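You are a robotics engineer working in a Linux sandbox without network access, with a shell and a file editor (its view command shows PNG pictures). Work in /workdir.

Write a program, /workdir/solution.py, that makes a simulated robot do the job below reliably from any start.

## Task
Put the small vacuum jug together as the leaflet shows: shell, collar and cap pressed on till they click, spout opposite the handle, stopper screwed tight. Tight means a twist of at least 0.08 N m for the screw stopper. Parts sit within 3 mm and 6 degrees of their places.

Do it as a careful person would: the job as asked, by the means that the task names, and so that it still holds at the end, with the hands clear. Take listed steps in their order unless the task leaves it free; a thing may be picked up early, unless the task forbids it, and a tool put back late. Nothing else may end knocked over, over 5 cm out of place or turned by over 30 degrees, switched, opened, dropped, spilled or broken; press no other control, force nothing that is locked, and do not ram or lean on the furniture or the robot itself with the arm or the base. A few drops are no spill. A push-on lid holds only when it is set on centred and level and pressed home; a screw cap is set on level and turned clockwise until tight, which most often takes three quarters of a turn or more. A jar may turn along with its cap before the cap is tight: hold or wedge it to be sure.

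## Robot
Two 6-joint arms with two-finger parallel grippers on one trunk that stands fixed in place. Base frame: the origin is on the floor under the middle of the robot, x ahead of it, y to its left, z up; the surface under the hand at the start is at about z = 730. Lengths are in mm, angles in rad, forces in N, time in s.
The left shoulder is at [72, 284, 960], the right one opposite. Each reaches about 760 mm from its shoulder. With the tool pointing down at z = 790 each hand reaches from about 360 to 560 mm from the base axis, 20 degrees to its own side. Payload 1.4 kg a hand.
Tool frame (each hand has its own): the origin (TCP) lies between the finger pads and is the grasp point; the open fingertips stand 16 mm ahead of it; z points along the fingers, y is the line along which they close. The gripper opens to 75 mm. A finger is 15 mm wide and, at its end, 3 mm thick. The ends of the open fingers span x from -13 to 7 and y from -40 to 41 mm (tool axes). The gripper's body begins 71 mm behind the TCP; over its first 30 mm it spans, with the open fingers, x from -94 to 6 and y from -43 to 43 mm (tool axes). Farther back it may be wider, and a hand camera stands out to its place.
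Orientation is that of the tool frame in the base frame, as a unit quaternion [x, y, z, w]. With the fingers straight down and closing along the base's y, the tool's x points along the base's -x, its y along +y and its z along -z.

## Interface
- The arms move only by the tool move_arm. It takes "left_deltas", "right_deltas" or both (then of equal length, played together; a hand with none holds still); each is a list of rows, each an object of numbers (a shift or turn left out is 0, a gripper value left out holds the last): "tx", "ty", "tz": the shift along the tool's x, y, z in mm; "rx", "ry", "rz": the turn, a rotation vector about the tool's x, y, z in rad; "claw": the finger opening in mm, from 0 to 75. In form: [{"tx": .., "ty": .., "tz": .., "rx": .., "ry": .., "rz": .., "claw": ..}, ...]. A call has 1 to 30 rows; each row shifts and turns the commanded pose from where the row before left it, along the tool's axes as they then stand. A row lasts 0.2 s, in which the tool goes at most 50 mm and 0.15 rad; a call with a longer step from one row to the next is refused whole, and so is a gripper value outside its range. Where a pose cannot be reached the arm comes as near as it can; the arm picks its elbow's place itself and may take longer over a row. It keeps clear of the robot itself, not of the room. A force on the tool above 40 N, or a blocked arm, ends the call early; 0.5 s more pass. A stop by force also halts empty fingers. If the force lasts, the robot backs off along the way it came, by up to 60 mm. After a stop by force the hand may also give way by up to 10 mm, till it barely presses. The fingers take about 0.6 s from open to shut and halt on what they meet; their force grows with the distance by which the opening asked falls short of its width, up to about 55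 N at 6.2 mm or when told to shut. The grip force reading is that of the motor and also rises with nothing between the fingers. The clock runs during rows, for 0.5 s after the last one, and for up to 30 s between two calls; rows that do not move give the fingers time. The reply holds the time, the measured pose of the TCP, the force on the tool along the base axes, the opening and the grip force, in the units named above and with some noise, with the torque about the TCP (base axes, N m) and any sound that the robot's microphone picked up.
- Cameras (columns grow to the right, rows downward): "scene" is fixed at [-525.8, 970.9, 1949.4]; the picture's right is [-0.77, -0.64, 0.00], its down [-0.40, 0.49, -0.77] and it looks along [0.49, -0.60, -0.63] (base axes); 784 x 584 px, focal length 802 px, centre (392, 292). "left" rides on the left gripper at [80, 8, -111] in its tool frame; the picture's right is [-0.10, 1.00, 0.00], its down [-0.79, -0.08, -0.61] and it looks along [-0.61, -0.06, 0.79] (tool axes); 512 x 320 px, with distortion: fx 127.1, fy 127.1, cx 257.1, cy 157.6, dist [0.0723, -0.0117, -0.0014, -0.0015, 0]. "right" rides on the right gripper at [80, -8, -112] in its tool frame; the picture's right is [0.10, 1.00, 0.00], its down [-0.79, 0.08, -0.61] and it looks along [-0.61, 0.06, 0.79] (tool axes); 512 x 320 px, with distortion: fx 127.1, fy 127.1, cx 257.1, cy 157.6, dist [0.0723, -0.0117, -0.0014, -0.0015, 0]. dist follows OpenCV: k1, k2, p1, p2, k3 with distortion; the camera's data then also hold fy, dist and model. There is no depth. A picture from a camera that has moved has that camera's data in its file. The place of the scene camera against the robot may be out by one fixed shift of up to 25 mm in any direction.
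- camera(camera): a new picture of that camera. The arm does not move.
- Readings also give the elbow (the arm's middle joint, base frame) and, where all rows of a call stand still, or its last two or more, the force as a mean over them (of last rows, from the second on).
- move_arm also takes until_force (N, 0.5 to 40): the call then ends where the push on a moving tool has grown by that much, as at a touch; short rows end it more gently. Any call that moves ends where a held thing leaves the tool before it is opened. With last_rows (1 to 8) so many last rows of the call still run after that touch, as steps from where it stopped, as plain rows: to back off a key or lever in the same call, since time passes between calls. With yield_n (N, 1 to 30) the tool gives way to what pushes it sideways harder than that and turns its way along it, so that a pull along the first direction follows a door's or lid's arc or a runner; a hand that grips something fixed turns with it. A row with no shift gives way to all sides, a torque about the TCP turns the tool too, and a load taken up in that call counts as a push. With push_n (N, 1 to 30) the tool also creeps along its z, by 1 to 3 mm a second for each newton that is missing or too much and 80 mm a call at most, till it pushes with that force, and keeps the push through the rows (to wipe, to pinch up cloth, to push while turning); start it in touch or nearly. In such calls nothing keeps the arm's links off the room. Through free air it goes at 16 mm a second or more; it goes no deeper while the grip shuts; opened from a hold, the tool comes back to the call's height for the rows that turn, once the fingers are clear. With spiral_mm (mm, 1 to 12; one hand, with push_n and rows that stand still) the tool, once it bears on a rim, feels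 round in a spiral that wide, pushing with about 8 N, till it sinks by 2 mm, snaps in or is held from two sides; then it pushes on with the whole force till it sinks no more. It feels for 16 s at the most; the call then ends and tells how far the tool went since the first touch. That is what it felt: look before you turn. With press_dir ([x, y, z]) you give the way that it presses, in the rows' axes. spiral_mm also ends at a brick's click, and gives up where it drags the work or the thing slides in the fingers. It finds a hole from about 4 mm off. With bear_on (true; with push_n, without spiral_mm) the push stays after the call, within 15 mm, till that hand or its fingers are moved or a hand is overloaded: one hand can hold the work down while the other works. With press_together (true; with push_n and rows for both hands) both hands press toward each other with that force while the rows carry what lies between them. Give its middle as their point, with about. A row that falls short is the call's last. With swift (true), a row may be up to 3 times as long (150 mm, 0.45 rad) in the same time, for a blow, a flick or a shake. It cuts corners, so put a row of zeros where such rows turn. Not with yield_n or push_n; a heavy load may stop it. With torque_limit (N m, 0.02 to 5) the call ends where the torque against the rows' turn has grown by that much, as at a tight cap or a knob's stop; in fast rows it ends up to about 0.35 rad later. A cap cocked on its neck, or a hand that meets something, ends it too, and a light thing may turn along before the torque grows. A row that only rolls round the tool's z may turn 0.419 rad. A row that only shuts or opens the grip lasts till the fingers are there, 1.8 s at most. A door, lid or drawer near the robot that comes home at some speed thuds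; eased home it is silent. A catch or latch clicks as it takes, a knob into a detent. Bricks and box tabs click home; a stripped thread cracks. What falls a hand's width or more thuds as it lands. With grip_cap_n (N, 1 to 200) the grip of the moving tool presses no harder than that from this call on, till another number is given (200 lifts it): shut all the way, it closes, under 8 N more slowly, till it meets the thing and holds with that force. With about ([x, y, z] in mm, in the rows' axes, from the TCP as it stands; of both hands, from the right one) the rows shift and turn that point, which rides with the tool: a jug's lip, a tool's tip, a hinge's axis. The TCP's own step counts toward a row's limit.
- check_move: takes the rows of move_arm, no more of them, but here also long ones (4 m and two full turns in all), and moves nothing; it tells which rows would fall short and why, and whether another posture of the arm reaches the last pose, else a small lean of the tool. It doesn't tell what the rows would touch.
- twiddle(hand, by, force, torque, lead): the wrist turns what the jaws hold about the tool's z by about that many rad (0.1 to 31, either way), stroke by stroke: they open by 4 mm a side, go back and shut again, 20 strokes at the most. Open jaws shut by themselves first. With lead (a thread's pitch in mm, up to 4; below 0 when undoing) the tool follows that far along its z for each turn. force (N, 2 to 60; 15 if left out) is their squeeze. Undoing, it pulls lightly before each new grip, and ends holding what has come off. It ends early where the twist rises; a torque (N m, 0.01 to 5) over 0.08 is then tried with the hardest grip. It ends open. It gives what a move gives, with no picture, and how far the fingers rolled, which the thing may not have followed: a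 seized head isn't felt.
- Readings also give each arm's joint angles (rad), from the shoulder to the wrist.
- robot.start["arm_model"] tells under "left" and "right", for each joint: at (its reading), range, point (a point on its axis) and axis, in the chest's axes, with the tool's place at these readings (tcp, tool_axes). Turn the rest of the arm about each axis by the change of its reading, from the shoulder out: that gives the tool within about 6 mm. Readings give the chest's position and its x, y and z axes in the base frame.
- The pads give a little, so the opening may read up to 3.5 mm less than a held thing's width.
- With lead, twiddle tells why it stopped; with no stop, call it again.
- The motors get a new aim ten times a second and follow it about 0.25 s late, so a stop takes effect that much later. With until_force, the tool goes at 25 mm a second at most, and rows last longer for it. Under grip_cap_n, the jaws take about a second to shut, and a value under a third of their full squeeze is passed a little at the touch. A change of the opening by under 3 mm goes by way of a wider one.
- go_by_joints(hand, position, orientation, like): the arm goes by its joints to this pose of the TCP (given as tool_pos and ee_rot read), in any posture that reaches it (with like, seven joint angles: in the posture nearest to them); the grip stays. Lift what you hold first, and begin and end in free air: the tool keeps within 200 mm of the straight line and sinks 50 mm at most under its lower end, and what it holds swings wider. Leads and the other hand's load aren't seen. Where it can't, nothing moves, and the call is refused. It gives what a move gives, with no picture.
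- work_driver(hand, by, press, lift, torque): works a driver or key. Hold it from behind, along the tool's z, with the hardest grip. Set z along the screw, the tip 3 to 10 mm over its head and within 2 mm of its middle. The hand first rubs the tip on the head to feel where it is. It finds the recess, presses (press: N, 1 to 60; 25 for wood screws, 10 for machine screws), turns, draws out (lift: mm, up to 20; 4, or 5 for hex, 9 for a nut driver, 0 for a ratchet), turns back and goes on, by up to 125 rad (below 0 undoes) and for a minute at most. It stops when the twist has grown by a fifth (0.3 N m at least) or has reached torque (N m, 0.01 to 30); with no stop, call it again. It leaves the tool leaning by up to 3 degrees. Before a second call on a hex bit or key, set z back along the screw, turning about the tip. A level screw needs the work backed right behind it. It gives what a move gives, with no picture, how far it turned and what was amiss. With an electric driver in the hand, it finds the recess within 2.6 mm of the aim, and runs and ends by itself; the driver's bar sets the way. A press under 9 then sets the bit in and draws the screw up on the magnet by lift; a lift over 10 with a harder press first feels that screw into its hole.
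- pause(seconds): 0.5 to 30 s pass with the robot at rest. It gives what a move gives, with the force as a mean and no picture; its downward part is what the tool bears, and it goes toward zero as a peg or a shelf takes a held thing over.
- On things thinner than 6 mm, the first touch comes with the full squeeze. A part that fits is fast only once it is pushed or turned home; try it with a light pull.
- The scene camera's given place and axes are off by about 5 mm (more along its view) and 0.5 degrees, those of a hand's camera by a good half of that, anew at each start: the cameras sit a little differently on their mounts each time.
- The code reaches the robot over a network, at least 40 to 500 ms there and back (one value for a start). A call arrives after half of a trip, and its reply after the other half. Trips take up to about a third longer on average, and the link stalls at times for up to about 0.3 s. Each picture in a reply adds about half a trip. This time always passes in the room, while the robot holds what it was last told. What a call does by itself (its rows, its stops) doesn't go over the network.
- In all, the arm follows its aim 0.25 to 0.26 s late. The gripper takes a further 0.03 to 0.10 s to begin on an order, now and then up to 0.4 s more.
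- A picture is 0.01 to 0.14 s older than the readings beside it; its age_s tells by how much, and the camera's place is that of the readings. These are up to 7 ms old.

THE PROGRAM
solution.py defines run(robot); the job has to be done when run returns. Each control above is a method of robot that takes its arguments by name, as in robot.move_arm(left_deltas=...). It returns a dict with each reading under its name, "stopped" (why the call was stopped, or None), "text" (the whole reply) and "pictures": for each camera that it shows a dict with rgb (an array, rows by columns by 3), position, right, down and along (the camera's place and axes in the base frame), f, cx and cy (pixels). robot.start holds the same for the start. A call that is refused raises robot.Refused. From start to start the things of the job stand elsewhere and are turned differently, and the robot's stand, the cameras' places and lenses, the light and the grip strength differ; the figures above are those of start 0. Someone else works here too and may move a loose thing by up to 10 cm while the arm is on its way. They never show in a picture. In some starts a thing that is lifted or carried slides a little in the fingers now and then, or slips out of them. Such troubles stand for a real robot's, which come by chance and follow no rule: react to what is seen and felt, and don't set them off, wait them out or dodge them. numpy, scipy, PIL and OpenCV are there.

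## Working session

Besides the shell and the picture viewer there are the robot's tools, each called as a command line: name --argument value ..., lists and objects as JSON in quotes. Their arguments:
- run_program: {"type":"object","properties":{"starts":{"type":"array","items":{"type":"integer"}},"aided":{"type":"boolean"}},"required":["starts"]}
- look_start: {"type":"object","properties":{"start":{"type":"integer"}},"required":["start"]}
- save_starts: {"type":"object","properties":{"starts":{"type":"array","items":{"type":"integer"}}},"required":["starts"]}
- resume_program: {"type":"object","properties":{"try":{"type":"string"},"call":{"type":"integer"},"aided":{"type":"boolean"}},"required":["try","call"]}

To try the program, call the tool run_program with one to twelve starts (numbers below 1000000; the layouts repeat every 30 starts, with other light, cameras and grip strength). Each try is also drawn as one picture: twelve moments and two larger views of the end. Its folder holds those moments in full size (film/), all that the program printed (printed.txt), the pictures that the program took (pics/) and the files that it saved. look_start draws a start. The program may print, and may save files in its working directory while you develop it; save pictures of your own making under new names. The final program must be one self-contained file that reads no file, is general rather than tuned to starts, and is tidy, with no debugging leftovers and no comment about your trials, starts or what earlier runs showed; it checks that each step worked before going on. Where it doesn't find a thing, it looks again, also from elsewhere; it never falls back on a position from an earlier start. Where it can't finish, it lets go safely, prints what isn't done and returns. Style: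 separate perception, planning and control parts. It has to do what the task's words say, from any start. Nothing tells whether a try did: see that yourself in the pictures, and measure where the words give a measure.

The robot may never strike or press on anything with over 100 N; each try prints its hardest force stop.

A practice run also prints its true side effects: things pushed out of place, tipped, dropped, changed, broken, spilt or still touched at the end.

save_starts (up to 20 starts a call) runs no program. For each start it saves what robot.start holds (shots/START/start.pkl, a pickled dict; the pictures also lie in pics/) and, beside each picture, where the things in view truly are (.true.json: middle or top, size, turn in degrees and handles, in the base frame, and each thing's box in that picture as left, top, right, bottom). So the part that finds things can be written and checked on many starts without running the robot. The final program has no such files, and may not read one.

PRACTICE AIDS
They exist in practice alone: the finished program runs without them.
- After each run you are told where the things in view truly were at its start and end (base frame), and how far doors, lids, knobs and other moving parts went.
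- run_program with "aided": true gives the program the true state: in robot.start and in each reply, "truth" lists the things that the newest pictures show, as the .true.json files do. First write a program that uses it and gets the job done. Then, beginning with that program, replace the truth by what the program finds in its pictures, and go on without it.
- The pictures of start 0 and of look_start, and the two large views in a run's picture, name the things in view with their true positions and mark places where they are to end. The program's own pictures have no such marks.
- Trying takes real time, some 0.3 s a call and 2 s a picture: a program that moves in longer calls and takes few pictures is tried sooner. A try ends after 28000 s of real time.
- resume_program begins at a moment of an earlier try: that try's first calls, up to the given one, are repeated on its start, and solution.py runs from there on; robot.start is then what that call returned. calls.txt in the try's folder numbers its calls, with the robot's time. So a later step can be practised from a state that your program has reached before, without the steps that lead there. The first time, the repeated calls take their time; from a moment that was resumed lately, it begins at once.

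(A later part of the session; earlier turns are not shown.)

```bash
cd /workdir; ls -la . src runs; cat src/a_model.py
```

```text
.:
total 92
drwxr-xr-x  9 agent agent  4096 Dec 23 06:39 .
drwxr-xr-x 22 root  root   4096 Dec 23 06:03 ..
drwxr-xr-x  2 agent agent  4096 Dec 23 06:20 __pycache__
-rw-r--r--  1 agent agent   860 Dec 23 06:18 an1.py
-rw-r--r--  1 agent agent  2198 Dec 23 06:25 an2.py
-rw-r--r--  1 agent agent  2909 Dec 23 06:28 an3.py
-rw-r--r--  1 agent agent   490 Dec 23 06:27 an4.py
-rw-r--r--  1 agent agent   877 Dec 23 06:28 an5.py
-rw-r--r--  1 agent agent  4103 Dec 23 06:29 an6.py
-rw-r--r--  1 agent agent  1012 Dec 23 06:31 an7.py
-rw-r--r--  1 agent agent  1731 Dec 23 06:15 devlib.py
-rw-r--r--  1 agent agent 11471 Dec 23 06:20 geo.py
drwxr-xr-x  2 agent agent  4096 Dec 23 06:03 pics
drwxr-xr-x 12 agent agent  4096 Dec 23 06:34 runs
drwxr-xr-x 32 agent agent  4096 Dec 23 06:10 shots
-rw-r--r--  1 agent agent  2183 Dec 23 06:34 solution.py
drwxr-xr-x  2 agent agent  4096 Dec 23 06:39 src
drwxr-xr-x  3 agent agent  4096 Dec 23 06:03 start0
drwxr-xr-x  2 agent agent  4096 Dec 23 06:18 v

runs:
total 48
drwxr-xr-x 12 agent agent 4096 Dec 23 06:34 .
drwxr-xr-x  9 agent agent 4096 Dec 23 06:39 ..
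drwxr-xr-x  3 agent agent 4096 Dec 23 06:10 003_start4
drwxr-xr-x  4 agent agent 4096 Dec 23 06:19 004_start25
drwxr-xr-x  4 agent agent 4096 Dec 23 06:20 005_start25
drwxr-xr-x  4 agent agent 4096 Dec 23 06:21 005_start55
drwxr-xr-x  4 agent agent 4096 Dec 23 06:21 005_start85
drwxr-xr-x  4 agent agent 4096 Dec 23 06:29 006_start25
drwxr-xr-x  4 agent agent 4096 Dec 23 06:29 006_start55
drwxr-xr-x  4 agent agent 4096 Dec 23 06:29 006_start85
drwxr-xr-x  4 agent agent 4096 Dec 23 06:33 007_start25
drwxr-xr-x  4 agent agent 4096 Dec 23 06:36 008_start25

src:
total 36
drwxr-xr-x 2 agent agent  4096 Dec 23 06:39 .
drwxr-xr-x 9 agent agent  4096 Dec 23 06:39 ..
-rw-r--r-- 1 agent agent 14784 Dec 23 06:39 a_model.py
-rw-r--r-- 1 agent agent  9972 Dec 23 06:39 b_world.py
"""Assembles the small vacuum jug with two soft, uncalibrated arms.

Model:      shapes of the parts and of the robot, and the arms' kinematics.
Perception: finds the parts and fits their outlines in the pictures; one filter holds
            the parts' poses together with the errors of the arms and cameras.
Planning:   chooses grips, the place of the jug, viewpoints and free paths.
Control:    moves the arms against their friction, and grips, sets on and presses.
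Job:        the leaflet's steps, each checked before the next one begins.

Lengths are in mm, angles in rad. "World" is the base frame with the table top at TABLE.
"""
import itertools

import cv2
import numpy as np
from scipy.spatial.transform import Rotation

# ======================================================================================
# Model
# ======================================================================================

TABLE = 730.0
HANDS = ("left", "right")
OTHER = {"left": "right", "right": "left"}
UP = np.array([0.0, 0.0, 1.0])
DEG = np.pi / 180
OPEN = 75.0


def unit(v):
    return v / np.maximum(np.linalg.norm(v, axis=-1, keepdims=True), 1e-9)


def wrap(angle):
    return (angle + np.pi) % (2 * np.pi) - np.pi


def skew(v):
    return np.array([[0, -v[2], v[1]], [v[2], 0, -v[0]], [-v[1], v[0], 0.0]])


def rot(vector):
    angle = np.linalg.norm(vector)
    k = skew(np.asarray(vector) / max(angle, 1e-12))
    return np.eye(3) + np.sin(angle) * k + (1 - np.cos(angle)) * k @ k


def rotvec(matrix):
    return Rotation.from_matrix(matrix).as_rotvec()


def nearest_rotation(matrix):
    u, _, v = np.linalg.svd(np.array(matrix, float))
    return u @ v


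def heading(v):
    return np.arctan2(v[1], v[0])


class Pose:
    """A rigid placement: position p and rotation matrix R."""

    def __init__(self, p=(0, 0, 0), R=np.eye(3)):
        self.p, self.R = np.array(p, float), np.array(R, float)

    def __matmul__(self, other):
        return Pose(self.apply(other.p), self.R @ other.R)

    def inv(self):
        return Pose(-self.R.T @ self.p, self.R.T)

    def apply(self, points):
        return np.asarray(points) @ self.R.T + self.p

    def local(self, points):
        return (np.asarray(points) - self.p) @ self.R

    def shifted(self, shift):
        return Pose(self.p + shift, self.R)

    @property
    def yaw(self):
        return heading(self.R[:, 0])

    @property
    def tilt(self):
        return np.arccos(np.clip(self.R[2, 2], -1, 1))


def standing(xy, yaw=0.0, height=0.0):
    """An upright pose on the table, or `height` above it."""
    return Pose([xy[0], xy[1], TABLE + height], rot(UP * yaw))


def crosses(profile, points, eye):
    """Whether the lines from the points to the eye meet the surface swept by a profile."""
    a, d = profile, np.roll(profile, -1, 0) - profile
    nr, nz = np.where(np.abs(d[:, 1]) < 1e-3, 1e-3, d[:, 1]), -d[:, 0]
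    ray = unit(eye - points)
    u = nr * a[:, 0] + nz * (a[:, 1] - points[:, 2:])
    v = -nz * ray[:, 2:]
    qa = nr ** 2 * (ray[:, :2] ** 2).sum(1)[:, None] - v * v
    qb = nr ** 2 * (ray[:, :2] * points[:, :2]).sum(1)[:, None] - u * v
    qc = nr ** 2 * (points[:, :2] ** 2).sum(1)[:, None] - u * u
    disc = qb * qb - qa * qc
    hit = np.zeros(len(points), bool)
    for sign in (-1, 1):
        t = (-qb + sign * np.sqrt(np.maximum(disc, 0))) / np.where(qa == 0, 1e-12, qa)
        r, z = (u + t * v) / nr, points[:, 2:] + t * ray[:, 2:]
        s = ((r - a[:, 0]) * d[:, 0] + (z - a[:, 1]) * d[:, 1]) / (d * d).sum(1)
        hit |= ((disc > 0) & (t > 0) & (r > 0) & (s >= 0) & (s <= 1)).any(1)
    return hit


class Shape:
    """A solid of revolution about z, standing on z = 0, with optional tubes (handle, spout).

    The profile runs anticlockwise through (radius, height, weight) corners; the weight says
    how well that rim can be located in a picture. `sides` is the same for the side outlines.
    """

    def __init__(self, profile, sides, tubes=()):
        corners = np.array(profile, float)
        self.profile, self.weights, self.sides = corners[:, :2], corners[:, 2], sides
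        self.radius, self.height = self.profile.max(0)
        self.steps = np.roll(self.profile, -1, 0) - self.profile
        self.normals = unit(np.stack([self.steps[:, 1], -self.steps[:, 0]], 1))
        self.tubes = np.array(tubes, float).reshape(-1, 3)
        outer = self.profile[:np.argmax(self.profile[:, 1]) + 1]
        outer = outer[outer[:, 0] > 0]
        self.outer = np.vstack([[0, 0], outer, [0, self.height]])
        self.cover = np.vstack([[0, -1], outer + [1.5, 0], [0, self.height + 1]])
        self.cover[1, 1] -= 1
        self.cover[-2, 1] += 1
        self.tube_balls = np.zeros((0, 4))
        for a, b in zip(self.tubes, self.tubes[1:]):
            x, z, r = np.linspace(a, b, 2 + int(np.linalg.norm(b - a) / 5)).T
            self.tube_balls = np.vstack([self.tube_balls, np.stack([x, 0 * x, z, r], 1)])

    def outline(self, eye, spacing):
        """Visible outline as seen from `eye`: points, tangents, outward directions, weights, ids."""
        rho, toward = np.hypot(eye[0], eye[1]), heading(eye)
        found = []
        for k, (r, z) in enumerate(self.profile):
            (nr, nz), step = self.normals[k], self.steps[k]
            if self.weights[k]:
                a = toward + np.linspace(0, 2 * np.pi, max(12, int(2 * np.pi * r / spacing)), endpoint=False)
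                radial = np.stack([np.cos(a), np.sin(a), 0 * a], 1)
                out = unit(self.normals[k - 1] + self.normals[k])
                faces = [n[0] * (rho * np.cos(a - toward) - r) + n[1] * (eye[2] - z) > 0
                         for n in (self.normals[k - 1], self.normals[k])]
                edge_on = faces[0] != faces[1]
                found.append((r * radial + z * UP, np.cross(UP, radial), out[0] * radial + out[1] * UP,
                              self.weights[k] * np.where(edge_on, 1, 0.6), np.where(edge_on, k, 50 + k)))
            cosine = (nr * r + nz * (z - eye[2])) / (nr * rho) if nr > 0.2 and rho > 1 else 2
            count = int(np.linalg.norm(step) / spacing)
            if abs(cosine) < 1 and count > 2:
                along = self.profile[k] + step * ((np.arange(count) + 0.5) / count)[:, None]
                for a in toward + np.array([-1, 1]) * np.arccos(cosine):
                    plane = np.array([[np.cos(a), np.sin(a), 0], UP])
                    found.append((along @ plane, np.tile(unit(step) @ plane, (count, 1)),
                                  np.tile(self.normals[k] @ plane, (count, 1)),
                                  np.full(count, self.sides), np.full(count, 100 + k)))
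        body = sum(len(f[0]) for f in found)
        for k, (a, b) in enumerate(zip(self.tubes, self.tubes[1:])):
            count = 2 + int(np.linalg.norm(b - a) / spacing)
            x, z, r = np.linspace(a, b, count + 1)[1:].T
            middle, way = np.stack([x, 0 * x, z], 1), unit(np.array([b[0] - a[0], 0, b[1] - a[1]]))
            across = np.cross(way, unit(eye - middle))
            for side in (-1, 1):
                out = side * unit(across)
                found.append((middle + out * r[:, None], np.tile(way, (count, 1)), out,
                              0.8 * (np.linalg.norm(across, axis=1) > 0.4), np.full(count, 200 + k)))
        points, tangents, outward, weights, ids = (np.concatenate(f) for f in zip(*found))
        seen = (weights > 0) & ~crosses(self.profile, points + 0.3 * outward, eye)
        seen[:body] &= ~behind_balls(self.tube_balls + [0, 0, 0, 2], points[:body], eye)
        return points[seen], tangents[seen], outward[seen], weights[seen], ids[seen]

    def hides(self, points, eye):
        return crosses(self.cover, points, eye) | behind_balls(self.tube_balls + [0, 0, 0, 2], points, eye)

    def distance(self, points):
        """Distance of points from the filled shape, negative inside."""
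        rz = np.stack([np.hypot(points[:, 0], points[:, 1]), points[:, 2]], 1)
        a, d = self.outer[:-1], np.diff(self.outer, axis=0)
        s = np.clip(((rz[:, None] - a) * d).sum(2) / (d * d).sum(1), 0, 1)
        gap = np.linalg.norm(rz[:, None] - a - s[..., None] * d, axis=2).min(1)
        inside = rz[:, 0] < np.interp(rz[:, 1], self.outer[1:-1, 1], self.outer[1:-1, 0], 0, 0)
        gap = np.where(inside, -gap, gap)
        if len(self.tube_balls):
            reach = np.linalg.norm(points[:, None] - self.tube_balls[:, :3], axis=2) - self.tube_balls[:, 3]
            gap = np.minimum(gap, reach.min(1))
        return gap

    def balls(self):
        """Small balls (x, y, z, radius) over the shape's outside."""
        a = np.linspace(0, 2 * np.pi, 10, endpoint=False)
        rings = [np.stack([(r - 3) * np.cos(a), (r - 3) * np.sin(a), 0 * a + np.clip(z, 3, self.height - 3),
                           0 * a + 3], 1) for r, z in self.outer[1:-1]]
        return np.vstack(rings + [self.tube_balls[::2]])


def behind_balls(balls, points, eye):
    """Whether any ball (x, y, z, radius) lies between a point and the eye."""
    if not len(balls) or not len(points):
        return np.zeros(len(points), bool)
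    ray, centres = points - eye, balls[:, :3] - eye
    length = np.linalg.norm(ray, axis=1)[:, None]
    along = ray @ centres.T / length
    miss = (centres ** 2).sum(1) - along ** 2
    return ((miss < balls[:, 3] ** 2) & (along > 0) & (along < length)).any(1)


SHAPES = {
    "foot": Shape([(0, 0, 0), (54, 0, 1), (54, 11, 1), (49, 12, 0), (48.5, 23, 1), (46, 23, 1), (46, 12, 0),
                   (31, 12, 0), (31, 19, 1), (28, 19, 1), (28, 12, 0), (0, 12, 0)], 1),
    "buffer": Shape([(20.5, 0, 1), (27, 0, 1), (27, 16, 1), (20.5, 16, 1)], 1),
    "liner": Shape([(0, 0, 0), (19, 0, 1), (19, 10, 0), (32, 13, 0), (40, 22, 1), (40, 90, 1), (21, 118, 1),
                    (21, 150, 1), (17.5, 150, 1), (17.5, 100, 0), (0, 100, 0)], 1),
    "shell": Shape([(50.5, 0, 0), (53.5, 0, 1), (48, 96, 1), (28, 130, 0), (29.5, 133, 1), (26, 134, 0),
                    (26, 148, 1), (22.5, 148, 1), (22.5, 130, 1), (45, 96, 0)], 1,
                   [(53, 96, 6), (80, 94, 6), (91, 84, 6), (91, 45, 6), (82, 34, 6), (56, 32, 6)]),
    "seal": Shape([(22, 0, 1), (25.5, 0, 1), (25.5, 10, 1), (17, 10, 1), (17, 6, 1), (22, 6, 0)], 1),
    "collar": Shape([(27, 0, 0), (29.5, 0, 1), (29.5, 41, 1), (22.5, 41, 1), (22.5, 29, 0), (17.5, 29, 1),
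                     (17.5, 20, 0), (27, 20, 0)], 1, [(31, 34, 7), (44, 38, 3)]),
    "infuser": Shape([(0, 0, 0), (15.5, 0, 1), (15.5, 54, 0), (20.5, 54, 1), (20.5, 56, 1), (16, 56, 0),
                      (16, 80, 1), (13.5, 80, 1), (13.5, 2, 0), (0, 2, 0)], 1),
    "stopper": Shape([(0, 0, 0), (21, 0, 1), (21, 8, 0), (27, 8, 1), (27, 27, 1), (0, 27, 0)], 1),
    "cap": Shape([(0, 0, 0), (30, 0, 1), (30, 10.5, 1), (20, 15, 1), (0, 15, 0)], 1),
}


class Kinematics:
    """Forward and inverse kinematics of one arm, from the robot's own description."""

    JOINTS = [0, 1, 3, 4, 5, 6]

    def __init__(self, model, chest):
        self.at = np.array(model["at"])[self.JOINTS]
        self.limits = np.array(model["range"])[self.JOINTS]
        self.points = np.array(model["point"])[self.JOINTS] + chest
        self.axes = unit(np.array(model["axis"])[self.JOINTS])
        self.tool = Pose(np.array(model["tcp"]) + chest, nearest_rotation(np.array(model["tool_axes"]).T))
        self.square = np.array([0, 0, 1, 1, 1, 0]) * np.pi / 2
        tool, points, axes = self.chain(self.square)
        wrist = points[5] + axes[5] * ((points[4] - points[5]) @ axes[5])
        self.base, self.wrist, self.square_turn = points[0], tool.local(wrist), tool.R
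        self.signs = np.round(axes[range(6), [2, 1, 1, 1, 0, 2]])
        self.links = [complex(v[2], v[0]) for v in np.diff(np.vstack([points[:4], wrist]), axis=0)]

    def chain(self, q):
        """The tool's pose, and a point on each joint's axis with that axis."""
        turns = Rotation.from_rotvec(self.axes * (q - self.at)[:, None]).as_matrix()
        R, p, points, axes = np.eye(3), np.zeros(3), [], []
        for point, axis, turn in zip(self.points, self.axes, turns):
            points.append(R @ point + p)
            axes.append(R @ axis)
            R = R @ turn
            p = points[-1] - R @ point
        return Pose(p, R) @ self.tool, np.array(points), np.array(axes)

    def forward(self, q):
        return self.chain(q)[0]

    def inverse(self, tool):
        """Joint angles with the elbow up, or None out of reach; limits are not checked."""
        w = tool.apply(self.wrist) - self.base
        swing = heading(w)
        m = rot(-swing * UP) @ tool.R @ self.square_turn.T
        pitch, lean, spin = np.arctan2(m[0, 2], m[2, 2]), -np.arcsin(np.clip(m[1, 2], -1, 1)), np.arctan2(m[1, 0], m[1, 1])
        target = complex(w[2], np.hypot(w[0], w[1])) - self.links[0] - self.links[3] * np.exp(1j * pitch)
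        a, b, d = abs(self.links[1]), abs(self.links[2]), abs(target)
        if not abs(a - b) < d < a + b:
            return None
        upper = np.angle(target) - np.arccos((a * a + d * d - b * b) / (2 * a * d))
        shoulder = upper - np.angle(self.links[1])
        fore = np.angle((target - a * np.exp(1j * upper)) / self.links[2])
        return self.square + self.signs * np.array([swing, shoulder, fore - shoulder, wrap(pitch - fore), lean, spin])

    def slack(self, q):
        """How far the nearest joint is from its end."""
        return min((q - self.limits[:, 0]).min(), (self.limits[:, 1] - q).min())


def row_of_balls(a, b, count):
    return np.linspace(np.array(a, float), np.array(b, float), count)


def gripper_balls(gap):
    """Balls (x, y, z, radius) in the tool frame that fill the gripper; the fingers come first."""
    finger = np.vstack([row_of_balls((4, 2, 13, 3), (2, 5, -20, 5), 7), row_of_balls((-6, 2, 13, 3), (-28, 5, -15, 5), 7),
                        row_of_balls((-4, 8, -15, 8), (-8, 17, -58, 15), 4), row_of_balls((-36, 7, -28, 7), (-88, 8, -62, 8), 6),
                        row_of_balls((-24, 12, -35, 12), (-45, 16, -58, 14), 3)]) + [0, gap / 2, 0, 0]
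    body = [(x, y, -84, 20) for x in (-12, -44, -76) for y in (-30, 0, 30)]
    return np.vstack([finger, finger * [1, -1, 1, 1], body, row_of_balls((-44, 0, -115, 34), (-44, 0, -175, 36), 3),
                      row_of_balls((0, 0, -125, 12), (55, 0, -122, 12), 4), [(86, 0, -118, 24)]])


def link_balls(points):
    """Balls along the upper arm, the forearm and the wrist, from the points on the joints' axes."""
    ends = [np.append(points[i], r) for i, r in ((1, 50), (2, 50), (3, 42), (4, 42))]
    return np.vstack([row_of_balls(a, b, n) for a, b, n in zip(ends, ends[1:], (5, 6, 2))])


def placed(pose, balls):
    return np.column_stack([pose.apply(balls[:, :3]), balls[:, 3]])
```

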